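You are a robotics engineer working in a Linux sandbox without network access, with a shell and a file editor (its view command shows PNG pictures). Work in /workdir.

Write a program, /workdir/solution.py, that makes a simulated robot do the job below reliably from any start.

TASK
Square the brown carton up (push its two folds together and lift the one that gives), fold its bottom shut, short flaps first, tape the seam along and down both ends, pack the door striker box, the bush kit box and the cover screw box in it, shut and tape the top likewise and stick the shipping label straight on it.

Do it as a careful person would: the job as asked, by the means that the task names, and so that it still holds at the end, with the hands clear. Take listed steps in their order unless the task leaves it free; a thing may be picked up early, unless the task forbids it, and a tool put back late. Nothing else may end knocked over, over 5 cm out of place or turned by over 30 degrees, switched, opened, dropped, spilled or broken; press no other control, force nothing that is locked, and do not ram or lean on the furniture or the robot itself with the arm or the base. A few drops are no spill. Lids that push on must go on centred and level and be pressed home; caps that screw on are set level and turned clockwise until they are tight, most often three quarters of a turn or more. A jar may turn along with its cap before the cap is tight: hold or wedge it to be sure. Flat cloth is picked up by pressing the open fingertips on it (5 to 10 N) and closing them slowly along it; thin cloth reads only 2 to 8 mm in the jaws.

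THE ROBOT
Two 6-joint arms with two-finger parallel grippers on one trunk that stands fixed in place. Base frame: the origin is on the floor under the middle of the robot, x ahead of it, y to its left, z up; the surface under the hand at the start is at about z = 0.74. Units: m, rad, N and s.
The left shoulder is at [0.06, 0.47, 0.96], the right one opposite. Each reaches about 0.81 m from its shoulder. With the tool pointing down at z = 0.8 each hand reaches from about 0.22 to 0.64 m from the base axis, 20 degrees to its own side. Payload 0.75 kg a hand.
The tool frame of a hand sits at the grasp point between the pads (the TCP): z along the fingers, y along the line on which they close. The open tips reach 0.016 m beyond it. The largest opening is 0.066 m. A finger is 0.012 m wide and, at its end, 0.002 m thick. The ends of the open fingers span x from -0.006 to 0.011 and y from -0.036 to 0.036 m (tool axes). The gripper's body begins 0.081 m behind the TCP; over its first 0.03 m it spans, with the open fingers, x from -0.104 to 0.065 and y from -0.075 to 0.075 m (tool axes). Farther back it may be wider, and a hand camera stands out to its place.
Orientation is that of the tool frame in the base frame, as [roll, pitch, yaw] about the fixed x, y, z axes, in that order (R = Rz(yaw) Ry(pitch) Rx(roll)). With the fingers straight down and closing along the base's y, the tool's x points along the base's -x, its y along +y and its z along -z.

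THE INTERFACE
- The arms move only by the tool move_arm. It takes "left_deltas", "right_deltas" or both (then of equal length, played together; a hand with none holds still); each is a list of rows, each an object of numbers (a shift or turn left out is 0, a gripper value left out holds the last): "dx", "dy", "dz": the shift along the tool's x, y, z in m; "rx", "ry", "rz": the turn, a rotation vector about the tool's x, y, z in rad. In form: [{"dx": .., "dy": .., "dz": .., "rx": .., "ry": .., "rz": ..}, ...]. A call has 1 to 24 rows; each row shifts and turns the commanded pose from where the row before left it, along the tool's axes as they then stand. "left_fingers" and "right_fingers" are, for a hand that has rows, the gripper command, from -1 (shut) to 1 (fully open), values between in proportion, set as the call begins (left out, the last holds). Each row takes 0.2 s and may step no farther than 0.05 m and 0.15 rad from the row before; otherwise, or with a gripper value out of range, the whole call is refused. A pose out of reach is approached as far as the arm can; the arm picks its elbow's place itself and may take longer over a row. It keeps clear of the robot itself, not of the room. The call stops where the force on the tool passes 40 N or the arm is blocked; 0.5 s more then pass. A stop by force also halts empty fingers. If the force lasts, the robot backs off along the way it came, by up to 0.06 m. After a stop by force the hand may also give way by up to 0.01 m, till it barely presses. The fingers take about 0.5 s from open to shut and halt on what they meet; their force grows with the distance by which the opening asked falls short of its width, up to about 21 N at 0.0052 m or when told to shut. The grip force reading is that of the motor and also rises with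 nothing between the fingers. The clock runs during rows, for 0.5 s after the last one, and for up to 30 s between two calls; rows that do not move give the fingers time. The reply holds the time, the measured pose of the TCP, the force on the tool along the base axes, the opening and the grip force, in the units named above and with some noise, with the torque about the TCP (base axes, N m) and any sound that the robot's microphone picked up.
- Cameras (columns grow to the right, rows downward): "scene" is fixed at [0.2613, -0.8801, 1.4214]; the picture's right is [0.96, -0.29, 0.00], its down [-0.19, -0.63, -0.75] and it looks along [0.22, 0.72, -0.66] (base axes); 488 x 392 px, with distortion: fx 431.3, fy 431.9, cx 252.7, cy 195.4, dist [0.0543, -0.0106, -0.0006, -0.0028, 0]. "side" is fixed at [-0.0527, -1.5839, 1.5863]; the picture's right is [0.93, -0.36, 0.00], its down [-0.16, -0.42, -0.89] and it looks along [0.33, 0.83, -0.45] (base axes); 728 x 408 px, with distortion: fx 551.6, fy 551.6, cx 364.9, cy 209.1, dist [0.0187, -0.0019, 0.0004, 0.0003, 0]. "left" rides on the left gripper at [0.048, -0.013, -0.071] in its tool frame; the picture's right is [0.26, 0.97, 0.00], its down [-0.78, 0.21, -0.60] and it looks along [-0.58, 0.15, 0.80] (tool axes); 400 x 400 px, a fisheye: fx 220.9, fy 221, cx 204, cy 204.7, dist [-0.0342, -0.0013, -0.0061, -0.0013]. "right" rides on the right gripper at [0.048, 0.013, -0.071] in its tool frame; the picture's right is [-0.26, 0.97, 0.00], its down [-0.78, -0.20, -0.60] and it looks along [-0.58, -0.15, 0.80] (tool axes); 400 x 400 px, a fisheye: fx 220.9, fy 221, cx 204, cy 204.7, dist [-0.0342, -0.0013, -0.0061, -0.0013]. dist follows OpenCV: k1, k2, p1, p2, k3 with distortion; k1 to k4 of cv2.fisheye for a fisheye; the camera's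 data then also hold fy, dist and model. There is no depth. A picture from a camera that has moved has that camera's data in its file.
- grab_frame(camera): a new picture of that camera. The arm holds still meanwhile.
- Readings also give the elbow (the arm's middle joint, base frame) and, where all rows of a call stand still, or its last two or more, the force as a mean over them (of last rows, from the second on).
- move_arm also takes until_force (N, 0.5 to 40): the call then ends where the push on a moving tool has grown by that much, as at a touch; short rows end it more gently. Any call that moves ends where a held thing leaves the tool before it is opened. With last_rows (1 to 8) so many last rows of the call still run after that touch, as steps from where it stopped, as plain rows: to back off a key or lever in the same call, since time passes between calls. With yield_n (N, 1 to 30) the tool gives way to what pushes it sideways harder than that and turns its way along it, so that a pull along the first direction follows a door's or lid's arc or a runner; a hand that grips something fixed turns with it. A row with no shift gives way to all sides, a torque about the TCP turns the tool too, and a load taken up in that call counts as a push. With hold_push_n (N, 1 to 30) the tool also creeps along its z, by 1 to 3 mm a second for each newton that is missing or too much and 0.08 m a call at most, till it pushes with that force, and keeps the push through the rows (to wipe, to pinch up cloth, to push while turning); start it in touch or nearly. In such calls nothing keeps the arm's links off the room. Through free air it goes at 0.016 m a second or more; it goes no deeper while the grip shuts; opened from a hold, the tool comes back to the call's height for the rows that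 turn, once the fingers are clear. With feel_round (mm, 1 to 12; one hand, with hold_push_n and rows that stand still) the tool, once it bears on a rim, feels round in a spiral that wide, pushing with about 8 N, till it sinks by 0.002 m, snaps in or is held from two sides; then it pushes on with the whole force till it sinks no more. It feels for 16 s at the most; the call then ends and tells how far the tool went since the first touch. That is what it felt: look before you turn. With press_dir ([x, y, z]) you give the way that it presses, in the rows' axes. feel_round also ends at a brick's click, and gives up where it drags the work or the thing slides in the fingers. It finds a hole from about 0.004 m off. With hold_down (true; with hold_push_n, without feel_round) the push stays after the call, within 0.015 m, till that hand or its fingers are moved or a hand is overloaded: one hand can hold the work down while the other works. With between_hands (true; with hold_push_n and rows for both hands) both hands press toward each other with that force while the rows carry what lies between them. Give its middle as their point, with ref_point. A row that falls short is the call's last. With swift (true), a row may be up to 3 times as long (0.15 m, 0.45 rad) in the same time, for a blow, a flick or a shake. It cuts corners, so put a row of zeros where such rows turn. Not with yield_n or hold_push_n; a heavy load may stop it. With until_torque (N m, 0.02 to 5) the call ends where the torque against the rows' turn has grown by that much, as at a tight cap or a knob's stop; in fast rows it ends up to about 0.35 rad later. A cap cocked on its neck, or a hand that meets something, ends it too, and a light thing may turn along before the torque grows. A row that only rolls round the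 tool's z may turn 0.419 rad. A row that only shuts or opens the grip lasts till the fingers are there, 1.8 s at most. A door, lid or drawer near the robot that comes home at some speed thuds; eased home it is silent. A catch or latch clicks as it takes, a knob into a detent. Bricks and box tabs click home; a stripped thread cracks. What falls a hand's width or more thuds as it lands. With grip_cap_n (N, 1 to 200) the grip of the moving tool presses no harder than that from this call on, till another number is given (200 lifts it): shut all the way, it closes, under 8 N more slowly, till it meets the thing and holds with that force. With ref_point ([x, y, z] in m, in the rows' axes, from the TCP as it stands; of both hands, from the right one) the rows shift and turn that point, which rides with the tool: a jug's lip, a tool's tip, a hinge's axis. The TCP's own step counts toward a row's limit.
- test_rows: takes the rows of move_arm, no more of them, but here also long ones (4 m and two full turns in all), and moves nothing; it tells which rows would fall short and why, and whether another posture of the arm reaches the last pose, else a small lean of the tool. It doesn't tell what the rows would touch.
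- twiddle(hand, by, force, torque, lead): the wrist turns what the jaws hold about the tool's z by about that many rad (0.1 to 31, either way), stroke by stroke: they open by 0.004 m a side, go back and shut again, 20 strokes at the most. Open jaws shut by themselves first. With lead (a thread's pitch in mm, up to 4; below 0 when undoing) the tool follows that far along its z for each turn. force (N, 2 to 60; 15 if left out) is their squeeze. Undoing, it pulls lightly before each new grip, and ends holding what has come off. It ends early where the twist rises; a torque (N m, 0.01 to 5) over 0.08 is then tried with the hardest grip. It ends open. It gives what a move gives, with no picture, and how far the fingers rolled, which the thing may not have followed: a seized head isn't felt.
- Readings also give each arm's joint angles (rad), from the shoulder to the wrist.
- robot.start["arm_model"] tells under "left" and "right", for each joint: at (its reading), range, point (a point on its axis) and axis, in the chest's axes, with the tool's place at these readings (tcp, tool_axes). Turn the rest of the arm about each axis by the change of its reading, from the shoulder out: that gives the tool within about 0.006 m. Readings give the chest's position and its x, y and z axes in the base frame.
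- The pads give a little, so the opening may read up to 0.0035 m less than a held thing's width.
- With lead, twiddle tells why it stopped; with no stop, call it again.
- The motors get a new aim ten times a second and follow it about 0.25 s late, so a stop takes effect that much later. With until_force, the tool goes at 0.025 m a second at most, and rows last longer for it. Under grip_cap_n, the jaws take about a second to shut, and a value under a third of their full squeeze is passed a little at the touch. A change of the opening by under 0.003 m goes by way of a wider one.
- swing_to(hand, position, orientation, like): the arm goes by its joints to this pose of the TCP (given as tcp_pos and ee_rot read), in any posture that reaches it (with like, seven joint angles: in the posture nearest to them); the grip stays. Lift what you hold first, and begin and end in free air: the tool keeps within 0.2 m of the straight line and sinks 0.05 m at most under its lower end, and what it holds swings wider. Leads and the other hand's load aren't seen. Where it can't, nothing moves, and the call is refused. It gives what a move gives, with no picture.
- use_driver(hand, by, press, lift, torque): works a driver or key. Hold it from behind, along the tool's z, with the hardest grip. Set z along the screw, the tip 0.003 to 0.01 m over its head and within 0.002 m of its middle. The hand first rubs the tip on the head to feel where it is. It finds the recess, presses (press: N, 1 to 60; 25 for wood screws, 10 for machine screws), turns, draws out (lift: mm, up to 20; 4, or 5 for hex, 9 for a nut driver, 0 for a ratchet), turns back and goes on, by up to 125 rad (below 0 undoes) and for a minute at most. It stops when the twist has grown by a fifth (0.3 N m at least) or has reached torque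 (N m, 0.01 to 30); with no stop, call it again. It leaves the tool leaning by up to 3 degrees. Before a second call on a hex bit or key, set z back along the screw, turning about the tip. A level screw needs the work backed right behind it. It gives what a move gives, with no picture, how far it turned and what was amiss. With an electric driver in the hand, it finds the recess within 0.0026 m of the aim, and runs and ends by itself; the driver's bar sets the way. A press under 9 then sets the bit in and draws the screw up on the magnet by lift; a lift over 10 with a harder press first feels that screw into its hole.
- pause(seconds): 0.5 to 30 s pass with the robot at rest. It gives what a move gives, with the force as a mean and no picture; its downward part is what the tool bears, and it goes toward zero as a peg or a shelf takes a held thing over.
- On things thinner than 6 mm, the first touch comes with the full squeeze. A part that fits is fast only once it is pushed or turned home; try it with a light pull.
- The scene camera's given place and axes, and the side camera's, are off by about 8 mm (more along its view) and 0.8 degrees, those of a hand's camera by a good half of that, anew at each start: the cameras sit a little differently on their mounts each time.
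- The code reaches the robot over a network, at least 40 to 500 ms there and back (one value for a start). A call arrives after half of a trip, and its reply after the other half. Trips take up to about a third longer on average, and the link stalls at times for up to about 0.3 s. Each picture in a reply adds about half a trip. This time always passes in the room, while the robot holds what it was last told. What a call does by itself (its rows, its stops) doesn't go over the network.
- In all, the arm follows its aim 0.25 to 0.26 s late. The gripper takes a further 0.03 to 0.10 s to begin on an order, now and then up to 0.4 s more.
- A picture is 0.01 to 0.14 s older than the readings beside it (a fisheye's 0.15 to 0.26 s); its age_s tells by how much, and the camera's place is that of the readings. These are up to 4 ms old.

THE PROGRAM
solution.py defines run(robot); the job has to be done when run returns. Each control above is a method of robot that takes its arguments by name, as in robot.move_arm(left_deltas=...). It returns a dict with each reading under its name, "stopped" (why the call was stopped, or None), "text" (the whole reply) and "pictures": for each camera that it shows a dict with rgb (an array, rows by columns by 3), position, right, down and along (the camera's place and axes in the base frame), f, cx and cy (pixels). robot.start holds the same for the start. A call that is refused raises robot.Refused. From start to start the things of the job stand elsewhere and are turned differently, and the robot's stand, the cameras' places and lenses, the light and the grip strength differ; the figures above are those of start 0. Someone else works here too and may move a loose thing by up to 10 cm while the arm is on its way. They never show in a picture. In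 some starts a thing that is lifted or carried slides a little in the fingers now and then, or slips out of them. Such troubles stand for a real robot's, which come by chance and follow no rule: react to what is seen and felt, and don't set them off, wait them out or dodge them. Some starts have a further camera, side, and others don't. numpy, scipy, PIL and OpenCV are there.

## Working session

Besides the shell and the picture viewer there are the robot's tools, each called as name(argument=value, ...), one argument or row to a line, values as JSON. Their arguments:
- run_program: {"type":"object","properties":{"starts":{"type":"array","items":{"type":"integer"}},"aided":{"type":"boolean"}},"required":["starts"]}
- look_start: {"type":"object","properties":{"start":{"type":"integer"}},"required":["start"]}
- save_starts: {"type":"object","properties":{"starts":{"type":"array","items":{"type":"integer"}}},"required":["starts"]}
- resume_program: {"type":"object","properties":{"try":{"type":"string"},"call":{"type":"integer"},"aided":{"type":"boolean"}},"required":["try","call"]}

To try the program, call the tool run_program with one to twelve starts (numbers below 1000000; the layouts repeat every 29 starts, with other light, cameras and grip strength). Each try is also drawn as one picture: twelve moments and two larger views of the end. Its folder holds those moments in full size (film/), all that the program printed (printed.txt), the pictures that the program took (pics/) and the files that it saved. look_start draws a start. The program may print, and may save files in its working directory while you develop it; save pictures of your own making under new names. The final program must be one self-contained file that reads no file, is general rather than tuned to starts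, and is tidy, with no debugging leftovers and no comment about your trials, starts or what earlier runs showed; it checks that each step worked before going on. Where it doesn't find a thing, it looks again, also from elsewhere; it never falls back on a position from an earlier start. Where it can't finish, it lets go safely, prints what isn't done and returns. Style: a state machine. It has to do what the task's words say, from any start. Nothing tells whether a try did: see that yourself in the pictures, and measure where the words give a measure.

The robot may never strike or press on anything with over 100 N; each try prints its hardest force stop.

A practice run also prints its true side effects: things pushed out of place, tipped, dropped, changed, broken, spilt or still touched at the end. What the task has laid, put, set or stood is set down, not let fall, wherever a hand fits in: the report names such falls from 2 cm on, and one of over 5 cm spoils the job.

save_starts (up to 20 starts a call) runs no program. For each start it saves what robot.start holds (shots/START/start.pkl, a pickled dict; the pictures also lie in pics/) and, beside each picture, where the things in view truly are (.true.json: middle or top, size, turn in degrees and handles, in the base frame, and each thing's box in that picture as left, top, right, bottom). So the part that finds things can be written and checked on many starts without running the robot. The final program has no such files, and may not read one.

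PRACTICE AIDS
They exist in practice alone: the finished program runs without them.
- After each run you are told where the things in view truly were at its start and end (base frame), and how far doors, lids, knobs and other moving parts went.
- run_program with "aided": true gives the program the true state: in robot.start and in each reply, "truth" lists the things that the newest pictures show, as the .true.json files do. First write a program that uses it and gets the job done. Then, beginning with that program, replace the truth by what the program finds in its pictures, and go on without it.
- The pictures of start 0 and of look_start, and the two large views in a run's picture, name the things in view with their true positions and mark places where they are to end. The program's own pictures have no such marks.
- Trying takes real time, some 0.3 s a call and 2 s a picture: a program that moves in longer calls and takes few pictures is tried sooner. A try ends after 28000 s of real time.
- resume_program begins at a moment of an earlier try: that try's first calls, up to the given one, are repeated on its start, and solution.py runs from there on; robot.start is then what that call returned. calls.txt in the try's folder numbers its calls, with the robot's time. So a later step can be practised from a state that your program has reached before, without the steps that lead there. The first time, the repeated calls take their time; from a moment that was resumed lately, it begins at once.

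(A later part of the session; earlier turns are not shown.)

```bash
cd /workdir && sed -n 420,899p src/i_job.py
```

```text
        self.sight_carton((0, 82, 0, 82))
        return self.fold_long_flaps

    def fold_long_flaps(self):
        top, left, right = self.top, self.left, self.right
        self.grip({left: 0.04, right: OPEN})
        with self.supposing({CARTON: []}):
            goals = self.entries({right: [wedge(top, 0.12), wedge(top, 0)], left: pinching(left, top)})
        self.travel(goals)
        self.go({left: pinching(left, top)[1:3], right: [wedge(top, 0.06), wedge(top, 0.025)]}, 0.1)
        self.settle(left, right)
        self.take_flap(left)
        self.snap()  # DEV
        self.go({right: wedge(top, -0.018)}, 0.05)
        self.go({left: [pinch(left, top, a).pushing(-3 * Z) for a in (15, 30, 45, 55)]}, 0.08)
        self.snap()  # DEV
        self.go({right: wedge(top, 0.12)}, 0.1, {right: 0.04})
        self.go({left: [pinch(left, top, a).pushing(-3 * Z) for a in (70, 80)]}, 0.08)
        with self.supposing({CARTON: []}):
            goals = self.entries({right: pinching(right, top)})
        self.travel(goals)
        self.go({right: pinching(right, top)[1:3]}, 0.1)
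        self.settle(right)
        self.take_flap(right)
        angles = (15, 30, 45, 60, 70, 80)
        self.go({right: [pinch(right, top, a).pushing(-Z) for a in angles],
                 left: [pinch(left, top, 80).pushing(-3 * Z * (1 - a / 80)) for a in angles]}, 0.08)
        self.wait(4)
        self.snap()  # DEV
        self.go({left: [pinch(left, top, a) for a in (68, 55)]}, 0.1)
        self.grip({left: 0.02})
        self.go({left: [pinch(left, top, 48, 0.05), pinch(left, top, 48, 0.06) + Z * 0.05]}, 0.1)
        self.flaps = vec(45, 85, 80, 85) * DEG
        self.note(CARTON, self.places[CARTON])
        self.enter({left: [seam_hold(top, 35, 0.03) + Z * 0.03, seam_hold(top, 90), side_hold(top)]}, [CARTON], {left: OPEN})
        self.go({left: seam_hold(top, 35, 0.03)})
        self.go({left: [seam_hold(top, a, 0, force) for a, force in ((45, 0), (60, 3), (75, 5), (80, 5))]}, 0.05)
        self.snap()  # DEV
        self.grip({right: 0.008})
        self.go({right: pinch(right, top, 78, 0.06)}, 0.1)
        self.go({left: seam_hold(top, 90, 0, 15), right: pinch(right, top, 78, 0.1) + Z * 0.05}, 0.06)
        return self.take_gun

    def take_flap(self, hand):
        self.grip({hand: 0})
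        print('   flap gap', hand.gap)  # DEV
        if not 0.001 < hand.gap < 0.008:
            raise Trouble('the fingers missed the flap')

    # ------------------------------------------------------------ taping

    def roller(self, y, z, tilt, push=(0, 0, 0)):
        return (gun_on_seam(self.top, y, z, tilt) @ self.gun_grip).pushing(self.top.R @ push)

    def roller_at(self):
        return self.top.inv(self.right.at(self.right.bears_at))

    @contextmanager
    def level_wrist(self):
        """Keeps the right forearm from rolling while the wrist passes through straight."""
        self.right.stride[3] = 0.01
        try:
            yield
        finally:
            self.right.stride[3] = self.right.stride[0]

    def choose_tipping_place(self):
        """Where the lying gun can be rolled onto its roll by bending the wrist alone."""
        def cost(option):
            heading, far, lying = option
            with self.level_wrist():
                effort = self.cost({self.right: [tipped(lying, a) @ GUN_GRIP for a in range(0, 91, 15)]}, ['bench', GUN], 0.02)
            gun = balls(lying, GUN_BALLS)
            space = min(self.room.distance(gun, ['bench', GUN]), Block(STATION, (0.16, 0.6, 0.1)).distance(gun))
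            return effort + abs(heading + 15) / 10 + 30 * abs(far - 0.53) + 500 * max(0, 0.015 - space)

        foot = vec(*self.right.foot(self.right.shoulder)[:2], BENCH + GUN_HEIGHT + GUN_GRIP.p[2])
        return min(((heading, far, put(GUN_GRIP.p, foot + rz(heading * DEG) @ X * far, rz((heading + 92) * DEG)))
                    for heading in (-38, -32, -25, -15, -5) for far in (0.5, 0.53)), key=cost)[2]

    def gun_posture(self, pose):
        for turn in turns(0, 41, 4):
            for q in self.right.solutions(Pose(pose.p, rz(turn) @ pose.R)):
                if q[4] > 0 and q[5] > 0:
                    return q
        raise Trouble('the tape gun is out of reach')

    def bear_gun(self, lifted):
        inward = self.gun_grip.inv
        load = (0.65, inward(0.01, 0, 0)) if lifted else (0.2, np.zeros(3))
        self.right.carry(balls(inward, GUN_BALLS), load, inward(ROLLER if lifted else HUB))
        self.gun_lifted = lifted

    def grip_gun(self):
        """Grips the lying gun by its handle after a last look from close by, and returns its frame."""
        right = self.right
        self.grip({right: OPEN})
        for _ in range(5):
            place = self.places[GUN]
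            self.travel({right: self.gun_posture((place + Z * (GUN_HEIGHT + 0.09)) @ GUN_GRIP)})
            if not self.measure(GUN, [self.picture(RIGHT)]):
                self.sight(GUN)
            elif self.places[GUN].near(place, 0.01, 10):
                break
        else:
            raise Trouble('the tape gun does not keep its place')
        gun = self.places[GUN] + Z * GUN_HEIGHT
        self.go({right: [gun @ GUN_GRIP + Z * 0.06, gun @ GUN_GRIP]}, 0.08, {right: 0.05})
        self.settle(right)
        self.grip({right: 0})
        if abs(right.gap - 0.02) > 0.005:
            raise Trouble('the fingers missed the tape gun')
        self.gun_grip, self.room[GUN] = GUN_GRIP + (gun.inv(right.at.p) - GUN_GRIP.p) * (1, 0, 1), []
        self.bear_gun(False)
        return gun

    def leave_gun(self, gun):
        self.release(self.right, 0.05)
        self.note(GUN, on_bench(*flat_values(gun)))
        self.go({self.right: self.right.aim + Z * 0.09}, grips={self.right: OPEN})
        if not self.measure(GUN, [self.picture(RIGHT)]):
            self.sight(GUN)

    def slide_gun(self, back):
        """Slides the lying gun from its own place to the tipping place, or back. It is drawn clear before it turns."""
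        drawn = self.gun_home @ Pose(-X * 0.03)
        way = [self.gun_home, drawn, put(HUB, drawn(HUB), self.tipping_place.R), self.tipping_place][::-1 if back else 1]
        self.go({self.right: [gun @ self.gun_grip for gun in way[1:]]}, 0.08)
        self.leave_gun(way[-1])

    def gun_lies_at(self, gun):
        return self.places[GUN].near(gun - Z * GUN_HEIGHT, 0.025, 12)

    def see_gun(self):
        """The gun's frame in the hand, as that hand's camera has it."""
        seen = gun_in_hand(self.picture(RIGHT), GUN_GRIP)
        if seen is None:
            raise Trouble('the tape gun sits askew in the fingers')
        return seen

    def allow_for_slip(self):
        self.gun_grip = (self.see_gun() @ self.gun_bias).inv
        self.bear_gun(True)

    def tip_gun(self, angles):
        """Rolls the gun on the rim of its roll. The rows step over the posture in which the wrist is straight."""
        right = self.right
        with self.level_wrist():
            track = self.tracks({right: [tipped(self.tipping_place, a) @ self.gun_grip for a in angles]}, 0.08)[right]
        coarse = [right.goal, *map(first, track)]
        fine = np.linspace(coarse[:-1], coarse[1:], 12, axis=1).reshape(-1, 6)
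        bends = np.round((fine[:, 4] + right.trim[4]) / 0.14)
        if not self.play({right: [(q,) for q in fine[np.diff(bends, append=np.inf) != 0]]}):
            raise Trouble('the tape gun does not tip')

    def take_gun(self):
        """Slides the gun to where it can be tipped, grips it afresh and rolls it up onto its roll."""
        left, right = self.left, self.right
        if not left.busy:
            hold = side_hold(self.top)
            self.enter({left: [hold + Z * 0.05, hold]}, [CARTON], {left: 0.003})
            self.go({left: [hold, hold.pushing(-HOLDING * Z)]}, 0.06)
        self.sight_carton((88, 90, 88, 90))
        if not (self.gun_home and self.gun_lies_at(self.tipping_place)):
            gun = self.grip_gun()
            self.gun_home, self.tipping_place = self.gun_home or gun, self.choose_tipping_place()
            self.slide_gun(back=False)
        self.grip_gun()
        self.go({right: self.tipping_place @ self.gun_grip}, 0.05)
        self.gun_bias = self.see_gun().inv @ self.gun_grip.inv
        self.say('grasp', 0)  # DEV
        self.tip_gun(range(10, 91, 10))
        self.bear_gun(True)
        self.go({right: [right.aim + Z * 0.03, self.roller(-0.19, -0.025, NEAR_TILT)]}, 0.07)
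        self.allow_for_slip()
        self.say('up')  # DEV
        return self.tape_near_end

    def bear_on_end(self, y, stages):
        """Presses the roller on an end wall at y through stages of (z, tilt, force), while the left hand
        holds the carton against it. Returns the y at which the roller bears."""
        hold, R = self.left.aim, self.top.R
        self.go({self.right: [self.roller(y, z, tilt, vec(0, 1, 0.15) * force) for z, tilt, force in stages],
                 self.left: [hold.pushing(R @ vec(0, -np.clip(force, -5, 5), -HOLDING)) for *_, force in stages]}, 0.035)
        self.say('roll')  # DEV
        return self.roller_at()[1]

    def tape_near_end(self):
        """Presses harder and harder till the tape is heard to take, then rolls up the wall where it was felt."""
        self.heard = ''
        self.go({self.right: self.roller(-ON_WALL - 0.007, -0.037, NEAR_TILT)}, 0.05)
        self.settle(self.right)
        for force in range(3, 16, 2):
            wall = self.bear_on_end(-ON_WALL, [(-0.037, NEAR_TILT, force)])
            if 'rip' in self.heard:
                wall = self.bear_on_end(wall, [(-0.037, NEAR_TILT, 6), (0.001, EDGE_TILT, 7)])
                self.bear_on_end(wall - 0.004, [(0.001, EDGE_TILT, 0)])
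                self.note(CARTON, self.places[CARTON] @ Pose(Y * np.clip(wall + ON_WALL - 0.002, -0.012, 0.012)))
                return self.tape_seam
        raise Trouble('the tape does not take on the carton')

    def roll_to(self, y):
        """Rolls along the seam at the height at which the roller was felt to bear."""
        _, start, level = self.roller_at()
        self.heard = ''
        self.go({self.right: [self.roller(along, level, 0, Y - 8 * Z) for along in (start + 0.005, y)]}, 0.035)
        self.say('roll')  # DEV
        if 'rip' not in self.heard or 'snap' in self.heard:
            raise Trouble('the tape does not run on along the seam')

    def tape_seam(self):
        """The roller rounds the edges without pressure. Half-way, the tape holds the flaps and the left hand makes way."""
        left, right, roller = self.left, self.right, self.roller
        self.go({right: [roller(-ON_WALL - 0.006, 0.026, NEAR_TILT), roller(-0.11, 0.028, 0)]}, 0.05)
        self.allow_for_slip()
        self.go({right: [roller(-0.093, 0.024, 0), roller(-0.093, 0.012, 0, Y - 6 * Z)]}, 0.04)
        self.say('land')  # DEV
        self.roll_to(0)
        if not self.flaps_stuck:
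            self.go({left: left.aim.pushing() + Z * 0.02}, 0.05)
            self.go({left: side_hold(self.top) + Z * 0.02}, 0.1, {left: 0.003})
            self.go({left: side_hold(self.top).pushing(-HOLDING * Z)}, 0.05)
            self.flaps_stuck = True
        self.roll_to(0.103)
        return self.tape_far_end

    def tape_far_end(self):
        right, roller, beyond = self.right, self.roller, ON_WALL + 0.006
        self.go({right: [roller(0.103, 0.026, -5), roller(0.108, 0.028, FAR_TILT), roller(beyond, 0.026, FAR_TILT)]}, 0.06)
        self.heard = ''
        for force in (5.5, 8):
            self.allow_for_slip()
            self.go({right: roller(beyond, -0.007, FAR_TILT)}, 0.04)
            self.settle(right)
            self.say('round')  # DEV
            wall = self.bear_on_end(ON_WALL, [(-0.007, FAR_TILT, 1.5 - force)])
            self.bear_on_end(wall, [(z, FAR_TILT, -force) for z in (-0.007, -0.048)])
            if self.heard:
                break
            self.bear_on_end(beyond, [(-0.048, FAR_TILT, 0)])
        return self.lay_gun_down if 'snap' in self.heard else self.cut_tape

    def cut_tape(self):
        """Tips the blade onto the tape; failing that, draws the tape over it."""
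        for y, tilt, force in ((ON_WALL, -38, 5), (ON_WALL + 0.005, -33, 8), (0.15, -35, 0), (0.18, -35, 0), (0.22, -35, 0)):
            self.bear_on_end(y, [(-0.046, tilt, -force)])
            if 'snap' in self.heard:
                self.bear_on_end(y + 0.012, [(-0.046, tilt, 0)])
                return self.lay_gun_down
        raise Trouble('the tape was not heard to part')

    def lay_gun_down(self):
        right, lying, roller = self.right, self.tipping_place, self.roller
        _, y, z = self.roller_at()
        clear = np.sign(y) * 0.025 * (z < 0)
        away = roller(np.clip(y + clear, -0.2, 0.15), 0.045, np.interp(y, (-ON_WALL, ON_WALL), (NEAR_TILT, -15)))
        self.go({right: [right.aim.pushing() + self.top.R @ Y * clear, away, roller(-0.2, 0.045, NEAR_TILT)]}, 0.1)
        with suppress(Trouble):
            self.allow_for_slip()
        grip = self.gun_grip
        self.go({right: [tipped(lying, 90) @ grip + Z * 0.03, tipped(lying, 90) @ grip]}, 0.08)
        self.bear_gun(False)
        self.tip_gun(range(80, -1, -10))
        self.leave_gun(lying)
        return self.check_tape if self.flaps_stuck else self.take_gun

    def check_tape(self):
        self.go({self.left: self.left.aim.pushing() + Z * 0.05}, 0.06)
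        self.grip({self.left: OPEN})
        self.sight_carton(SHUT)
        self.enter(self.each(facing_end, self.top))
        contrast = tape_contrast([*self.views, *map(self.picture, HANDS)], self.top)
        print('   contrast', *('%.0f' % (c * 100) for c in contrast))  # DEV
        if (contrast < 0.07).any() or np.isnan(contrast).mean() > 0.3:
            raise Trouble('the tape has a gap')
        self.flaps_stuck = False
        self.achieve('tape the top' if self.packed else 'tape the bottom')
        return self.put_gun_back if self.packed else self.turn_over

    def put_gun_back(self):
        self.grip_gun()
        self.slide_gun(back=True)
        if not self.gun_lies_at(self.gun_home):
            raise Trouble('the tape gun is not back in its place')
        self.achieve('put the tape gun back')
        return self.make_room_for_label

    # ------------------------------------------------------------ packing

    def turn_over(self):
        """One hand is open and one shut, so that the carton is borne at three points and cannot swing round."""
        end = self.packing_place
        self.clamp_along(self.each(turning_over, self.places[CARTON], end, self.turning_height(end)), end, 0.003)
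        self.middle, self.opening = UPRIGHT, np.pi - self.opening
        return self.pack

    def lies_inside(self, name):
        """Whether the left hand's camera sees the colour of a box on the carton's floor."""
        carton = self.places[CARTON]
        floor = carton(level_grid((-0.07, -0.105), (0.07, 0.105), 0.002, 0.035))
        looks = (self.look(self.left, carton.p, 0.33, slope, [CARTON]) for slope in (88, 75))
        for view in chain([self.picture(LEFT)], looks):
            print('   inside', view.sample(colour_mask(view, BOXES[name][0]), floor).sum())  # DEV
            if view.sample(colour_mask(view, BOXES[name][0]), floor).sum() > 40:
                return True
        return False

    def pack(self):
        left, carton = self.left, self.sight_carton((0, 0, 0, 0))
        self.travel({self.right: self.rest[self.right]})
        waiting = [name for name in BOXES if name not in self.packed]
        cost, name = min(((max(self.best_grip(left, name, self.places[name], packing_grips)[0], 2.5), name) for name in waiting), key=first)
        if cost > 6:
            if not self.park(waiting, Block(carton, (0.2, 0.29, 0.1)).footprint()):
                raise Trouble(f'the {name} cannot be taken from where it is')
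            return self.pack
        grip = self.pick(left, name, packing_grips)
        down = slot(carton, self.sizes[name], grip, SLOTS[name])
        with self.supposing({CARTON: []}):
            goals = self.entries({left: [down + Z * 0.2, down]}, ['bench'])
        self.travel(goals)
        self.settle(left)
        self.go({left: down + Z * 0.04}, 0.08)
        self.move({left: down}, 0.03)
        self.release(left, min(OPEN, self.sizes[name][1] + 0.012))
        self.go({left: [down + Z * 0.03, down + Z * 0.2]}, 0.08)
        if not self.lies_inside(name):
            raise Trouble(f'the {name} is not in the carton')
        self.packed.append(name)
        self.achieve(f'pack the {name}')
        return self.set_at_station if len(self.packed) == len(BOXES) else self.pack

    # ------------------------------------------------------------ labelling

    def label_plan(self, place):
        """The best way to label a carton that stands at a place: (cost, grip, the left hand's way to peel the label)."""
        top, plans = place + Z * 2 * UPRIGHT, []
        with self.supposing({CARTON: bulk(CARTON, place, self.height)}):
            for skew, roll in product((-30, -45, -60, -72), (90, -90)):
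                grip = label_grip(skew, roll)
                cost = self.cost({self.left: laying(top, grip)}, [CARTON], 0) + abs(skew + 45) / 30
                for tilt in (20, 30, 40):
                    path = peeling(self.places['label'], grip, tilt)
                    plans.append((cost + self.cost({self.left: path}, ['label'], 0.03) + tilt / 10 - 2, grip, path))
        return min(plans, key=first)

    def make_room_for_label(self):
        now = self.places[CARTON]
        if self.label_plan(now)[0] > 4:
            others = [STATION + vec(x, y, 0) for x, y in ((-0.03, -0.03), (-0.04, -0.08), (-0.02, -0.13), (0.04, -0.08))]
            place = min([now] + [p for p in others if self.room.space(bulk(CARTON, p)[0], [CARTON]) > 0.04],
                        key=lambda p: self.label_plan(p)[0] + 30 * p.apart(now)[0])
            if place is not now:
                self.clamp_along(self.each(shifting, now, place, self.middle, 10), place)
                self.sight_carton(SHUT)
        return self.take_label

    def take_label(self):
        left = self.left
        self.sight('label')
        _, self.label_grip, path = self.label_plan(self.places[CARTON])
        self.enter({left: path}, ['label'], {left: 0.03})
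        self.go({left: path[1]})
        self.settle(left)
        self.go({left: path[2]}, 0.04)
        self.grip({left: 0})
        self.go({left: path[3:]}, 0.04)
        left.carry(balls(self.label_grip.inv, np.c_[np.vstack(drooping_label_faces(Pose(), 0.02)), np.zeros(16)]))
        return self.lay_label

    def lay_label(self):
        """Measures how the label hangs in the fingers, lays it on the carton and hands it over to the right hand."""
        left, right, top = self.left, self.right, self.top
        self.enter({left: laying(top, self.label_grip), right: watching(top)}, [CARTON], {right: OPEN})
        view, held = self.picture(RIGHT), left.at @ self.label_grip.inv

        def slip(v):
            return put(LABEL_END, LABEL_END + v[:3], rz(v[3]))

        fit = Fit([view], 'white', lambda v: drooping_label_faces(held @ slip(v) @ Pose(R=rx(v[4])), v[5]),
                  (0, 0, 0, 0, 0, 0.018), (0.008, 0.008, 0.002, 0.15, 0.05, 0.008))
        print('   label', fit.share, fit.counts, fit.values.round(4))  # DEV
        if fit.share < 0.5:
            raise Trouble('the label is not in the fingers')
        path = laying(top, slip(fit.values * (1, 1, 0, 1, 0, 0)).inv @ self.label_grip)
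        self.go({left: path[1]}, 0.05)
        self.settle(left)
        self.go({left: path[2]}, 0.03)
        self.go({right: pat(top, 0.04, 0.03)}, grips={right: 0.036})
        self.go({right: [pat(top, 0.04, 0, 5), pat(top, 0.04, 0.012), pat(top, 0.02, 0.012), pat(top, 0.02, 0, 5)]}, 0.05)
        self.release(left, 0.008)
        self.go({left: path[3]}, 0.03)
        self.go({left: path[4]})
        return self.press_label

    def press_label(self):
        top = self.top
        for x in np.linspace(0.045, -0.045, 10):
            self.go({self.right: [self.right.aim.pushing() + Z * 0.01, pat(top, x, 0.01), pat(top, x, 0, 6), pat(top, x, 0, 6)]}, 0.06)
        self.go({self.right: [pat(top, -0.045, 0.03), watching(top)[0]]}, grips={self.right: OPEN})
        view = self.picture(RIGHT)
        self.sight_carton(SHUT)
        seat = label_seat(self.top) - Z * FEEDER[2]
        fit, place = fit_place([view], 'white', label_faces, seat)
        print('   stuck', fit.share, place.apart(seat), self.robot.T.get('shipping label'))  # DEV
        if fit.share < 0.6 or place.apart(seat)[1] > 6 * DEG:
            raise Trouble('the label does not lie flat and straight')
        self.stand_back()
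        self.achieve('stick the label on')
        return None

    # ------------------------------------------------------------ the machine

    def achieve(self, goal):
        self.goals.remove(goal)
        self.visits.clear()
        self.setbacks.clear()

    def let_go(self, hands):
        """Puts a box back that is still held, and takes some hands off the work."""
        if self.box_in_hand and self.box_in_hand[0].gap > 0.02:
            self.set_down(*self.box_in_hand)
        self.move({hand: hand.aim.pushing() for hand in hands})
        for hand in hands:
            self.release(hand, min(hand.gap + 0.02, OPEN))
        self.move({hand: hand.aim @ Pose(-Z * 0.045) + Z * 0.02 for hand in hands}, 0.05)
        self.grip({hand: OPEN for hand in hands})

    def recover(self):
        """Frees the hands, finds what was lost and chooses the state from which to try again."""
        failed = self.failed
        taping = failed in (self.take_gun, self.tape_near_end, self.tape_seam, self.tape_far_end, self.cut_tape, self.lay_gun_down)
        if self.gun_lifted and self.right.gap > 0.012:
            return self.lay_gun_down
        self.gun_lifted = False
        self.let_go([self.right] if taping else self.both)
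        for name in (GUN, *BOXES):
            if self.room.get(name) == [] and name not in self.packed:
                self.sight(name)
        if taping or failed == self.check_tape:
            return self.take_gun
        if failed in (self.make_room, self.square_up):
            self.sight(FLAT_CARTON)
            return self.make_room
        if failed in (self.break_creases, self.fold_short_flaps, self.fold_long_flaps):
            return self.set_at_station
        return self.take_label if failed == self.lay_label else failed

    def give_up(self):
        if self.gun_lifted:
            with suppress(Exception):
                self.lay_gun_down()
        with suppress(Exception):
            self.let_go(self.both)
            self.stand_back()

    def step(self, state):
        name = state.__name__
        self.visits[name] += 1
        if self.visits[name] > 16 or self.setbacks[name] > 3:
            return self.give_up
        try:
            return state()
        except Exception as trouble:
            print(f'{name}: {trouble}')
            self.trouble()  # DEV
            self.setbacks[name] += 1
            if state != self.recover:
                self.failed = state
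            return self.recover

    def run(self):
        state = self.survey
        while state:
            state = self.step(state)
        print(f"Not done: {', '.join(self.goals)}." if self.goals else 'The job is done.')


def run(robot):
    Job(robot).run()
```

```bash
cd /workdir && cat src/h_poses.py src/b_move.py
```

```text
# ---------------------------------------------------------------- where the hands go

STATION = on_bench(0.375, -0.09, 30 * DEG)      # where both arms reach all of the seam
STANDING = on_bench(0.375, -0.09, 0)            # where the carton is first stood up
OUTER_LONG, MID_WIDE, FLOOR = HALF_LONG + CARD, HALF_WIDE + CARD / 2, 2 * CARD
SQUARING = ((2, 22), (6, 22), (10, 20), (15, 18), (22, 15), (30, 12), (45, 8), (60, 5), (72, 4))    # degrees, N
GUN_GRIP = Pose((-0.047, -0.018, 0.002), aim(180, 90))
GUN_BALLS = np.vstack([rod((-0.14, -0.018, 0), (-0.04, -0.018, 0), 0.018, 5), rod((0.036, 0.03, 0), (0.13, -0.04, 0), 0.029, 5)])
NEAR_TILT, EDGE_TILT, FAR_TILT = 56, 75, -64    # of the gun, so that it presses along its length and does not twist
ON_WALL, HOLDING = OUTER_LONG + 0.0115, 18      # the roller's place at the ends; the left hand's force meanwhile
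FINGERTIPS = np.array([(0.0025 + x * (0.0085 + 0.29 * h), y * (0.002 + 0.46 * h), TIP[2] - h)
                       for h in np.linspace(0, 0.03, 31) for x in np.linspace(-1, 1, 17) for y in (-1, 1)])
LOW_AIMS = ((85, 0), (85, 90), (85, -90), (65, 90), (65, -90), (60, 0), (50, 90), (50, -90), (40, 0))     # dip, roll
FLAT_HALF = vec(HALF_LONG + HALF_WIDE, LONG_HINGE + FLAP, 0)


def own_end(hand, frame):
    """A carton's frame, turned so that y points to this hand's end."""
    return frame @ Pose(R=rz(0 if hand.side == LEFT else np.pi))


def end_corner(dip):
    """The edge of the fingertips that leads when the hand dips."""
    return TIP + X * (-0.006 if dip > 0 else 0.011)


def nudging(point, inward, R):
    """Shut fingers, just clear of the bench, against a low edge at `point`; None if they would ride up on it."""
    skin = FINGERTIPS @ R.T
    height, lead = skin[:, 2] - skin[:, 2].min(), skin @ inward
    if lead[height < 0.008].max() - lead[height < 0.001].max() > 0.0065:
        return None
    side = np.cross(Z, inward)
    where = vec(point[0], point[1], BENCH + 0.0015)
    return Pose(where - inward * lead[height < 0.005].max() - side * (side @ R @ TIP) - Z * skin[:, 2].min(), R)


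def edge_push(hand, places, spot, inward, dip, roll, force):
    """Fingers that come down beside a spot on the edge of a thing and go along with it through some places."""
    turned = [(place(spot), place.R @ inward) for place in places]
    poses = [nudging(point, way, aim(hand.heading(point), dip, roll)) for point, way in turned]
    if None in poses:
        return None
    before, after = poses[0] - turned[0][1] * 0.01, poses[-1] - turned[-1][1] * 0.008
    return [before + Z * 0.05, before, poses[0], *(pose.pushing(way * force) for pose, (_, way) in zip(poses, turned)),
            poses[-1], after, after + Z * 0.07]


def fold_hold(hand, frame, opening, slant, force=0.0, out=0.0):
    """Shut fingers in the crease of one fold; `slant` is their angle to the long walls, in degrees."""
    corner = Y * HALF_LONG + vec(np.sin(opening * DEG), np.cos(opening * DEG), 0) * HALF_WIDE
    outward = unit(corner) * hand.sign
    R = axes(vec(-np.sin(slant * DEG), -hand.sign * np.cos(slant * DEG), 0), x=Z)
    pose = frame @ put(TIP + X * 0.0025, corner * hand.sign + outward * (0.002 + out), R)
    return pose.pushing(-force * frame.R @ outward)


def lying_hold(hand, place, opening, force=0.0, out=0.0):
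    slant = 54 - 0.1 * opening if hand.side == LEFT else 68 - 0.55 * opening
    return fold_hold(hand, lying_frame(place, opening * DEG), opening, slant, force, out)


def standing_hold(hand, place, opening, force=0.0, out=0.0):
    """The carton stands bottom up; the line between the held folds keeps its direction as it opens."""
    def slope(a):
        return np.arctan2(HALF_WIDE * np.sin(a * DEG), HALF_LONG + HALF_WIDE * np.cos(a * DEG))

    turn = slope(90) - slope(opening)
    frame = place @ Pose(Z * BOTTOM_UP, rz(turn) @ rx(np.pi))
    return fold_hold(hand, frame, opening, (15 if hand.side == LEFT else 0) - hand.sign * turn / DEG, force, out)


def standing_up(hand, flat, place):
    opening, force = SQUARING[-1]
    first = lying_frame(flat, opening * DEG)
    over, last = Pose(place(0, 0, 0.22), first.R), place @ Pose(Z * 0.2, rx(np.pi))
    lying, slant = lying_hold(hand, flat, opening, force), 20 if hand.side == LEFT else 10
    return [lying + Z * 0.1] + [fold_hold(hand, over.toward(last, s), 85, slant, force) for s in np.linspace(0, 1, 7)] \
        + [standing_hold(hand, place, 90, force)]


def clamp(hand, frame, force, dip, out=0.0):
    """Open fingers against a short wall; the frame is in the carton's middle."""
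    s, edge = -hand.sign, end_corner(dip)
    pose = frame @ put(edge, (0, s * (OUTER_LONG + out), -edge[0]), aim(-90 * s, dip))
    return pose.pushing(-s * force * frame.R @ Y)


def clamped_way(hand, stages):
    """Comes down, clamps the carton, takes it through stages of (frame, force, dip) and leaves it."""
    (start, _, dip), (end, _, last_dip) = stages[0], stages[-1]
    return [clamp(hand, start, 0, dip, 0.05) + Z * 0.04, clamp(hand, start, 0, dip, 0.02), clamp(hand, start, 0, dip),
            *(clamp(hand, *stage) for stage in stages), clamp(hand, end, 0, last_dip),
            clamp(hand, end, 0, last_dip, 0.025), clamp(hand, end, 0, last_dip, 0.06) + Z * 0.05]


def turning_over(hand, start, end, height):
    low, high = BOTTOM_UP - 0.012, UPRIGHT + 0.012
    turning = [(end @ Pose(Z * height, ry(-a * DEG)), 9, np.interp(a, (0, 150, 180), (25, -25, -45))) for a in range(0, 181, 15)]
    setting = [(end @ Pose(Z * (high + z), ry(np.pi)), force, -48) for z, force in ((0.012, 8), (0.002, 6))]
    return clamped_way(hand, [(start + Z * low, 9, 25), (start + Z * (low + 0.02), 9, 25), *turning, *setting])


def shifting(hand, start, end, middle, force):
    frames = [start.toward(end, s) + Z * (middle + 0.018) for s in np.linspace(0, 1, 5)]
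    return clamped_way(hand, [(frame, force, 30) for frame in (frames[0] - Z * 0.008, *frames, frames[-1] - Z * 0.008)])


def short_flap(hand, top, angle, off=0.0):
    """Shut fingers on the outside of the short flap at this hand's end."""
    hinge = Pose((0, HALF_LONG, -0.005), rx(angle * DEG))
    dip = np.interp(angle, (0, 90, 135), (25, 48, 62))
    return own_end(hand, top) @ put(TIP, hinge(0, 0.007 + off, 0.06), aim(-90, dip, -45 * hand.sign))


def pinch(hand, top, angle, out=0.0):
    """Fingers on the end of a long flap: the far one for the left hand, the near one for the right."""
    hinge = own_end(hand, top) @ Pose((MID_WIDE, 0, -0.002), ry(-angle * DEG))
    return hinge @ put(TIP, (0, 0.085 + out, 0.058), aim(-90, 1 + 4 * hand.sign))


def pinching(hand, top):
    return [pinch(hand, top, 0, 0.07) + Z * 0.02, pinch(hand, top, 0, 0.045), *(pinch(hand, top, a) for a in (0, 40, 80))]


def wedge(top, z):
    """Open fingers between the edges of the short flaps, to keep them down."""
    return top @ put(TIP, (-0.028, 0, z), aim(180, 96))


def seam_hold(top, angle, off=0.0, force=0.0):
    """One open finger of the left hand on the far flap; when that is shut, the other is on the near flap."""
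    hinge = Pose((MID_WIDE, 0.07, -0.002), ry(-angle * DEG))
    pose = top @ put(TIP + Y * 0.034, hinge(0.002 + 0.005 * angle / 90 + off, 0, 0.044), aim(-90, 56))
    return pose.pushing(-force * top.R @ hinge.R @ X)


def side_hold(top):
    return top @ put(TIP, (0.055, 0.03, 0.001), aim(-150, 45))


def gun_on_seam(top, y, z, tilt):
    """The gun with its roller over the seam; `tilt` leans its nose from straight down toward +y."""
    return top @ put(ROLLER, (0, y, z), rx(tilt * DEG) @ axes(-X, x=-Z))


def facing_end(hand, top):
    """From here a hand's camera sees the end wall between the open fingers."""
    return [own_end(hand, top) @ put(TIP, (0, OUTER_LONG + 0.07, 0.01), aim(-90, 55))]


def tipped(lying, angle):
    """The gun on its way from lying on its side to standing on its roll."""
    R = lying.R @ ry(angle * DEG / 4) @ rx(-angle * DEG)
    rim = HUB - Z * 0.024 + 0.053 * unit(vec(np.sin(angle * DEG / 4), np.sin(angle * DEG) + 1e-6, 0))
    gun = put(rim, lying(rim), R)
    feet = np.array([rim, (-0.04, 0.022, -GUN_HEIGHT), (0.05, 0.04, -GUN_HEIGHT), (0.15, -0.05, -GUN_HEIGHT)])
    return gun + Z * (BENCH - gun(feet)[:, 2].min())


def box_grip(size, way, dip, shift, skew=0):
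    return Pose(R=rz(way * DEG)) @ put(TIP, (shift, 0, size[2] - 0.015), aim(skew, dip))


def aligned(grip):
    """A box turns square to the jaws as they shut on it."""
    return put(TIP, grip(TIP), rz(np.arctan(grip.R[0, 1] / grip.R[1, 1])) @ grip.R)


def packing_grips(size):
    """Grips with which the hand and its cameras fit between the upright flaps."""
    return [box_grip(size, way, 65, max(size[0] / 2 - 0.028, 0.005)) for way in (0, 180)]


def fetching_grips(size):
    end = size[0] / 2 - 0.018
    return [box_grip(size, way, dip, shift, skew) for way in (0, 180) for skew in (0, -15, 15)
            for dip, shift in ((80, 0), (80, -0.018), (80, 0.018), (60, 0), (60, -0.018), (45, -end), (30, -end))]


def slot(carton, size, grip, y):
    """Where the hand lets a box go: as low as the flaps' rim lets its housing come. At the ends it leans inward."""
    tilt, forward = np.sign(y) * 19 * DEG, Pose(R=rz(0 if grip.R[0, 2] > 0 else np.pi)) @ grip
    lift = FLOOR + size[1] / 2 * abs(np.sin(tilt)) + 0.001
    pose = carton @ Pose((0.034 - forward(TIP)[0], y, lift), rx(tilt)) @ forward
    housing = pose([(-0.111, side, -0.093) for side in (-0.021, 0.021)])[:, 2].min()
    return pose + Z * max(0, BENCH + UPRIGHT + BOTTOM_UP - housing)


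def label_grip(skew, roll):
    """Fingers on a corner of the label's free end, one above the other."""
    return put(TIP + X * 0.0025, LABEL_END + Y * 0.016, aim(skew, 0, roll))


def raised(label, tilt, lift=0.0, ahead=0.0):
    """The frame of a label whose free end is bent up and lifted."""
    return label @ put(LABEL_END, LABEL_END + (ahead, 0, lift), ry(tilt * DEG))


def peeling(feeder, grip, tilt):
    label = feeder + Z * FEEDER[2]
    pose, back = raised(label, tilt) @ grip, -(label @ grip).R[:, 2]
    return [pose + back * 0.05 + Z * 0.04, pose + back * 0.035, pose,
            *(raised(label, tilt + 5, *lift) @ grip for lift in ((0.03, 0.005), (0.06, 0.02), (0.11, 0.01)))]


def label_seat(top):
    """Where the label belongs: on the middle of the far top flap, along the carton."""
    return top @ Pose(X * 0.038, rz(-np.pi / 2))


def laying(top, grip):
    low = raised(label_seat(top), 12, 0.016) @ grip
    return [low + Z * 0.06, low + Z * 0.025, low, low @ Pose(-Z * 0.045), low @ Pose(-Z * 0.07) + Z * 0.08]


def pat(top, x, z=0.0, force=0.0):
    return (label_seat(top) @ put(end_corner(60), (x, 0, z), aim(180, 60))).pushing(-force * Z)


def watching(top):
    """The right hand's way from where it sees the label to where it presses it."""
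    return [label_seat(top) @ put(LENS[RIGHT].p, (0.15, 0, 0.2), aim(180, 58)), pat(top, 0.04, 0.03), pat(top, -0.045)]

class Hand(Arm):
    """An arm in use: what it reads, where it is meant to be and what it was last told."""

    def __init__(self, side, reply):
        super().__init__(side)
        self.carry()
        self.trim = np.zeros(6)
        self.trail = np.zeros(6)
        self.push = np.zeros(3)
        self.read(reply)
        self.goal, self.told = self.q.copy(), self.reading

    def carry(self, held=np.zeros((0, 4)), load=(0.0, (0, 0, 0)), bears_at=TIP):
        """Sets what the hand holds: its shape, its load and the point with which it touches the work."""
        self.held, self.load, self.bears_at = held, load, bears_at

    def read(self, reply):
        s = self.side
        self.reading = Pose(reply[s + '_tcp_pos'], Rotation.from_euler('xyz', reply[s + '_ee_rot']).as_matrix())
        q = np.delete(np.array(reply[s + '_joint angles'], float), 2)
        J = self.jacobian(q)[:3]
        self.q = q + J.T @ np.linalg.solve(J @ J.T + 0.01 * np.eye(3), self.reading.p - self.read_pose(q).p)
        self.gap = reply[s + '_finger_gap']
        self.force = np.array(reply[s + '_contact_force'], float)

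    @property
    def at(self):
        return self.true_pose(self.q)

    @property
    def aim(self):
        return self.true_pose(self.goal).pushing(self.push)

    @property
    def busy(self):
        return len(self.held) > 0 or self.push.any()

    def start_afresh(self):
        """Takes the place where the hand has ended up for the one where it is meant to be."""
        self.goal, self.trim, self.trail = self.q.copy(), np.zeros(6), np.zeros(6)
        self.told = self.command(self.goal)

    def command(self, q, push=np.zeros(3)):
        """The pose to ask for so that the joints, moving on from their last goal, come to rest at q."""
        self.trail = np.clip(self.trail + (q - self.goal) / 0.002, -1, 1)
        self.goal, self.push = q, push
        bearing = GIVE * (push @ self.jacobian(q, self.bears_at)[:3])
        return self.read_pose(q - self.sag(q, self.load) + bearing + STICTION * self.trail + self.trim)


class Body:
    """Moves the two hands along paths of true poses."""

    def __init__(self, robot):
        self.robot = robot
        self.reply, self.heard = robot.start, ''
        self.hands = {side: Hand(side, robot.start) for side in HANDS}
        self.left, self.right = self.hands[LEFT], self.hands[RIGHT]

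    def take(self, reply, moved):
        self.reply = reply
        self.heard += reply['text'].partition('heard:')[2].partition('\n')[0]
        for hand in self.hands.values():
            hand.read(reply)
        if reply['stopped']:
            for hand in moved:
                hand.start_afresh()

    def play(self, tracks, grips=None, **options):
        """Runs joint tracks ({hand: [(q, push), ...]}, of one length); False if the robot stopped on the way."""
        poses = {hand: [hand.told] + [hand.command(*step) for step in track] for hand, track in tracks.items()}
        rows = {hand: [] for hand in tracks}
        for i in range(1, len(next(iter(poses.values())))):
            parts = max(int(max(d / 0.049, a / 0.148)) + 1 for d, a in (p[i - 1].apart(p[i]) for p in poses.values()))
            for hand, p in poses.items():
                for k in range(parts):
                    step = p[i - 1].toward(p[i], k / parts).inv @ p[i - 1].toward(p[i], (k + 1) / parts)
                    values = map(float, [*step.p, *rotvec(step.R)])
                    rows[hand].append(dict(zip(('dx', 'dy', 'dz', 'rx', 'ry', 'rz'), values)))
        for hand, gap in (grips or {}).items():
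            options[hand.side + '_fingers'] = float(np.clip(gap / 0.033 - 1, -1, 1))
        for hand, p in poses.items():
            hand.told = p[-1]
        for i in range(0, len(next(iter(rows.values()))), 24):
            deltas = {hand.side + '_deltas': r[i:i + 24] for hand, r in rows.items()}
            self.take(self.robot.move_arm(**deltas, **options), tracks)
            if self.reply['stopped']:
                return False
        for hand in tracks:
            if 'out of reach' in self.reply['text'] and not hand.at.near(hand.aim, 0.04, 15):
                hand.start_afresh()
                raise Trouble(f'the {hand.side} hand has left its path')
        return True

    def tracks(self, paths, speed):
        """Joint tracks that follow straight lines through the given poses."""
        paths = {hand: [hand.aim] + (p if isinstance(p, list) else [p]) for hand, p in paths.items()}
        tracks = {hand: [(hand.goal, hand.push)] for hand in paths}
        for i in range(1, len(next(iter(paths.values())))):
            spans = [p[i - 1].apart(p[i]) for p in paths.values()]
            count = max(int(max(d / (0.2 * speed), a / min(0.14, 1.6 * speed)) - 1e-6) + 1 for d, a in spans)
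            for hand, p in paths.items():
                for k in range(count):
                    pose = p[i - 1].toward(p[i], (k + 1) / count)
                    q = hand.follow(pose, tracks[hand][-1][0], hand.bears_at)
                    if q is None:
                        raise Trouble(f'the {hand.side} hand cannot follow its path at {pose.p.round(3)}')
                    tracks[hand].append((q, pose.push))
        return {hand: track[1:] for hand, track in tracks.items()}

    def move(self, paths, speed=0.12, grips=None, **options):
        return self.play(self.tracks(paths, speed), grips, **options)

    def go(self, paths, speed=0.12, grips=None):
        """A move that must not be stopped."""
        if not self.move(paths, speed, grips):
            raise Trouble(f"a move was stopped: {self.reply['stopped']}")

    def grip(self, grips, rows=1, **options):
        return self.play({hand: [(hand.goal, hand.push)] * rows for hand in grips}, grips, **options)

    def wait(self, seconds):
        self.take(self.robot.pause(seconds=seconds), [])

    def settle(self, *hands):
        """Takes out what is left of the servo error of hands that touch nothing."""
        for _ in range(2):
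            off = [hand for hand in hands if hand.at.apart(hand.aim)[0] > 0.0015]
            if not off:
                break
            for hand in off:
                hand.trim += np.clip(hand.goal - hand.q, -0.02, 0.02)
            self.play({hand: [(hand.goal, hand.push)] for hand in off})
```

```bash
cd /workdir && cat src/g_look.py src/e_shapes.py
```

```text
LOOKS = {GUN: ('red', lying_gun_faces), 'label': ('white', label_faces)}


class Lookout(Mover):
    """A body that looks for the things of the job and keeps track of where they are."""

    def __init__(self, robot):
        super().__init__(robot)
        self.fixed = [camera for camera in ('scene', 'side') if camera in robot.start['pictures']]
        self.mounts, self.places, self.views = {}, {}, []
        self.sizes = {name: size for name, (_, size) in BOXES.items()}
        self.middle, self.opening, self.flaps = None, FLAT, np.zeros(4)

    def note(self, name, place):
        """Records where a thing stands; with None, that it is in the hands."""
        self.places[name] = place
        if place is None:
            self.room[name] = []
        else:
            self.room[name] = [Block(place, self.sizes[name])] if name in BOXES else bulk(name, place, self.height)

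    @property
    def height(self):
        return 0 if self.middle is None else self.middle + LONG_HINGE + CARD / 2 + FLAP * max(np.cos(self.flaps).max(), 0)

    def picture(self, camera):
        if camera in HANDS:
            self.wait(0.5)
        robot_shape = np.vstack([self.shape(hand, hand.q) for hand in self.hands.values()])
        view = View(self.robot.grab_frame(camera=camera)['pictures'][camera], self.hands.get(camera), robot_shape)
        view.pose = self.mounts.get(camera, view.pose)
        return view

    def viewpoints(self, hand, target, distance, slope, but=()):
        """Postures from which a hand's camera sees a point, the handiest first."""
        home, options = hand.heading(target), []
        free_sight = axes(vec(-0.22, -0.06 * hand.sign, 0.97), x=X).T
        for side, rise, roll, far in product((0, -30, 30, -60, 60), (0, -15, 15, -30, 30), (0, -45, 45, -100, 100), (1, 1.3)):
            sight = aim(home + side, slope + rise, roll)
            lens = target - sight[:, 2] * distance * far
            for q in hand.solutions(put(hand.lens.p, lens, sight @ free_sight)) if slope + rise >= 25 else []:
                options.append((abs(side) / 50 + abs(rise) / 12 + 3 * far + 0.5 * np.abs(q - hand.goal).sum(), q, lens))
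        for _, q, lens in sorted(options, key=first):
            others = self.shape(self.other(hand)) if self.other(hand).busy else None
            if abs(q[4]) > 0.35 and self.clearance(hand, q, others) > self.margin + 0.01 \
                    and self.room.distance(rod(lens, target, 0, 12)[:-2], ('bench', 'unseen', *but)) > 0.005:
                yield q

    def look(self, hand, target, distance, slope, but=()):
        q = next(self.viewpoints(hand, target, distance, slope, but), None)
        if q is not None:
            self.travel({hand: q})
        return self.picture(hand.side)

    def nearest_hand(self, point):
        return min(self.hands.values(), key=lambda hand: norm(point - hand.shoulder) + hand.busy)

    def stand_back(self):
        self.travel({hand: q for hand, q in self.rest.items() if not hand.busy})

    def sweep(self):
        """Pictures of the bench from one place after the other."""
        self.stand_back()
        yield from map(self.picture, self.fixed)
        for y, x in product((0.0, 0.25, -0.25, -0.55), (0.35, 0.58)):
            target = vec(x, y, BENCH)
            yield self.look(self.nearest_hand(target), target, 0.33, 55, but=self.room)

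    def search(self, name, spot, first=()):
        """Finds a thing, looking again and from elsewhere if need be."""
        for view in chain(first, self.sweep()):
            place = spot(view)
            if place is not None:
                self.note(name, place)
                return place
        raise Trouble(f'the {name} is nowhere to be seen')

    def choose_rest(self, view):
        """Rest postures that hide least of the bench from a fixed camera."""
        bench = level_grid((0.27, -0.65), (0.7, 0.4), 0.04, BENCH).reshape(-1, 3)

        def seen(hand, q):
            view.cover = balls(view.pose.inv, self.shape(hand, q))
            return view.shows(bench).mean() + 0.02 * q[0]

        for hand, rest in self.rest.items():
            self.rest[hand] = max((np.r_[a, rest[1:]] for a in (0.4, 0, -0.4, -0.8, -1.2)), key=lambda q: seen(hand, q))

    def spotter(self, name):
        if name in BOXES:
            return lambda view: spot_box(view, *BOXES[name], self.room.get(GUN, []))
        return {FLAT_CARTON: spot_flat, GUN: spot_gun, 'label': spot_label, 'leaflet': spot_leaflet}[name]

    def measure(self, name, views):
        """Fits a thing in close views, at its known place or else where it is spotted; True if it is there."""
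        for guess in chain([self.places[name]], map(self.spotter(name), views)):
            if guess is None:
                continue
            if name in BOXES:
                colour, upright = BOXES[name]
                fits = [(*fit_place(views, colour, lambda p: cuboid(p, size), guess), size) for size in (upright, upright[[0, 2, 1]])]
                fit, place, size = fits[int(fits[1][0].share > fits[0][0].share + 0.15)]
            elif name == FLAT_CARTON:
                fit, place = fit_flat(views, guess)
            else:
                fit, place = fit_place(views, *LOOKS[name], guess)
            if fit.share > 0.6 and fit.doubt[:2].max() < 0.004:
                if name in BOXES:
                    self.sizes[name] = size
                self.note(name, place)
                return True
        return False

    def sight(self, name):
        """Goes and measures where a thing lies."""
        for _ in range(3):
            if self.places.get(name) is not None:
                flat = name == FLAT_CARTON
                target = self.places[name](HALF_WIDE * flat, 0, FEEDER[2] if name == 'label' else 0.02)
                hands = self.hands.values() if flat else [self.nearest_hand(target)]
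                distance = {FLAT_CARTON: 0.33, GUN: 0.27}.get(name, 0.2)
                if self.measure(name, [self.look(hand, target, distance, 60, but=[name]) for hand in hands]):
                    return self.places[name]
            self.search(name, self.spotter(name))
        raise Trouble(f'the {name} cannot be measured')

    def learn_arms(self):
        """Finds the errors of both arms from pictures of the flat carton."""
        place, views = self.places[FLAT_CARTON], []
        for hand in self.hands.values():
            target = place(HALF_WIDE, 0, 0) - Y * hand.sign * 0.04
            postures = most_telling(hand, list(self.viewpoints(hand, target, 0.28, 65, but=[FLAT_CARTON])), 7)
            while postures:
                postures.sort(key=lambda q: -np.abs(q - hand.goal).sum())
                self.travel({hand: postures.pop()})
                views.append(self.picture(hand.side))
            self.travel({hand: self.rest[hand]})
        fit, place = calibrate(views, place, (45, 25, 12, 6, 3))
        fit, place = calibrate(views, right_way_round(views, place), (45, 25, 12, 6, 3, 3))
        if np.sort(fit.shares)[1] < 0.7:
            for hand in self.hands.values():
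                hand.set_errors(np.zeros(16))
            raise Trouble('the pictures of the flat carton do not agree')
        self.note(FLAT_CARTON, place)

    def measure_carton(self, views, loose):
        """Fits the standing carton: its place, how square it is and, within `loose`, its upper flaps."""
        def faces(place, opening=self.opening, flaps=self.flaps):
            lower = np.full(4, 0 if self.middle > UPRIGHT else np.pi / 2)
            return carton_faces(place + Z * self.middle, opening, flaps, lower)

        known = self.places[CARTON]
        spotted = (match(v, colour_mask(v, 'brown'), faces, known.p, 0.16, known.yaw + turns(-60, 61, 6), 0.005, 0.02)[1]
                   for v in views[::-1])
        for guess in chain([known], spotted):
            fit = Fit(views, 'brown', lambda v: faces(on_bench(*v[:3]), v[3], v[4:]),
                      np.r_[flat_values(guess), self.opening, self.flaps], [0.03, 0.03, 0.2, 0.15] + [loose] * 4,
                      (24, 12, 6, 3, 3))
            if fit.share > 0.6:
                self.opening, self.flaps = fit.values[3], fit.values[4:]
                self.note(CARTON, on_bench(*fit.values[:3]))
                return True
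        return False

    def sight_carton(self, flaps, loose=0.05):
        """Goes and measures the standing carton, whose upper flaps should be at about these angles."""
        for slope in (45, 60):
            self.flaps = np.array(flaps) * DEG
            self.note(CARTON, self.places[CARTON])
            target = self.places[CARTON](0, 0, self.height / 2)
            self.views = [self.look(hand, target, 0.33, slope, but=[CARTON]) for hand in self.hands.values() if not hand.busy]
            self.views.append(self.picture('scene'))
            if self.measure_carton(self.views, loose):
                return self.places[CARTON]
        raise Trouble('the carton does not stand as it should')


# ---------------------------------------------------------------- what the things look like

HALF_LONG, HALF_WIDE, CARD, FLAP = 0.11, 0.075, 0.0034, 0.075
LONG_HINGE, SHORT_HINGE = 0.051, 0.0475
FLAT = 2 * DEG
UPRIGHT, BOTTOM_UP = LONG_HINGE + CARD / 2, LONG_HINGE + FLAP       # how high the carton's middle stands
FLAT_CARTON, CARTON, GUN = 'flat carton', 'carton', 'tape gun'
BOXES = {'door striker box': ('blue', vec(0.11, 0.052, 0.042)), 'bush kit box': ('red', vec(0.07, 0.048, 0.036)),
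         'cover screw box': ('green', vec(0.06, 0.04, 0.03))}
LABEL, LABEL_END, FEEDER, FEEDER_SET = vec(0.1, 0.064, 0), vec(-0.037, 0, 0), vec(0.118, 0.12, 0.075), 0.033
HUB, ROLLER, GUN_HEIGHT = vec(0.036, 0.009, 0), vec(0.141, -0.051, 0.001), 0.029


def sheet(middle, a, b):
    return np.asarray(middle, float) + np.array([a + b, b - a, -a - b, a - b])


def disc(middle, radius):
    return np.array([middle + rz(a) @ X * radius for a in np.arange(24) * 15 * DEG])


def cuboid(frame, size):
    """The faces of a box; its frame lies in the middle of its underside."""
    half = np.diag(size) / 2
    return [frame(sheet(half[2] + s * half[i], half[i - 1], half[i - 2])) for i in range(3) for s in (1, -1)]


def carton_faces(frame, opening, upper=(0, 0, 0, 0), lower=(0, 0, 0, 0)):
    """Both sides of each panel. The frame is in the middle, y along the long walls and z through the flaps;
    these are listed in the order +x, +y, -x, -y."""
    along, across = Y * HALF_LONG, vec(np.sin(opening), np.cos(opening), 0) * HALF_WIDE
    faces = []
    for i, (middle, half) in enumerate([(across, along), (along, -across), (-across, -along), (-along, across)]):
        run, hinge = unit(half), SHORT_HINGE if i % 2 else LONG_HINGE
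        out = vec(run[1], -run[0], 0)
        faces += [sheet(middle + out * t, half, Z * hinge) for t in (0, CARD)]
        for up, a in ((Z, upper[i]), (-Z, lower[i])):
            reach, side = (up * np.cos(a) - out * np.sin(a)) * FLAP / 2, (out * np.cos(a) + up * np.sin(a)) * CARD / 2
            centre = middle + out * CARD / 2 + up * hinge + reach
            faces += [sheet(centre + s * side, half - run * 0.003, reach) for s in (1, -1)]
    return list(frame(np.array(faces)))


def lying_frame(place, opening):
    """The frame of a carton that lies on its front wall, whose middle is at `place`."""
    middle = vec(np.cos(opening), 0, np.sin(opening)) * HALF_WIDE + Z * CARD
    return place @ Pose(middle, axes(Y, x=Z))


def flat_faces(place, opening=FLAT):
    return carton_faces(lying_frame(place, opening), opening)


def label_faces(place):
    return [place(sheet(Z * FEEDER[2], X * LABEL[0] / 2, Y * LABEL[1] / 2))]


def drooping_label_faces(label, droop):
    xs = np.linspace(-0.5, 0.5, 5) * LABEL[0]
    edge = np.c_[xs, np.full(5, LABEL[1] / 2), -droop * (xs / LABEL[0] + 0.5) ** 2]
    return [label(np.array([a, b, b * (1, -1, 1), a * (1, -1, 1)])) for a, b in zip(edge, edge[1:])]


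def leaflet_faces(place):
    return [place(sheet((0.075, 0, 0.132), vec(0.075, 0, 0.132), Y * 0.21))]


def gun_faces(gun):
    """The red parts of the tape gun: its hub and its handle."""
    return [gun(disc(HUB + Z * 0.025, 0.037))] + cuboid(gun @ Pose((-0.0885, -0.018, -0.015)), (0.125, 0.02, 0.03))


def lying_gun_faces(place):
    return gun_faces(place + Z * GUN_HEIGHT)


def bulk(name, place, height=0.18):
    """The room that a thing takes up."""
    parts = {FLAT_CARTON: [(HALF_WIDE, 0, (0.37, 0.252, 0.012))], CARTON: [(0, 0, (0.157, 0.227, height))],
             GUN: [(-0.09, -0.018, (0.125, 0.024, 0.046)), (0.028, 0.009, (0.12, 0.1, 0.058)), (0.11, -0.035, (0.09, 0.06, 0.058))],
             'label': [(FEEDER_SET, 0, FEEDER), (-0.035, 0, (0.03, LABEL[1], FEEDER[2]))],
             'leaflet': [(0.095 + 0.018 * k, 0, (0.19 - 0.036 * k, 0.42, 0.067 * (k + 1))) for k in range(4)]}
    return [Block(place @ Pose((x, y, 0)), size) for x, y, size in parts[name]]
```

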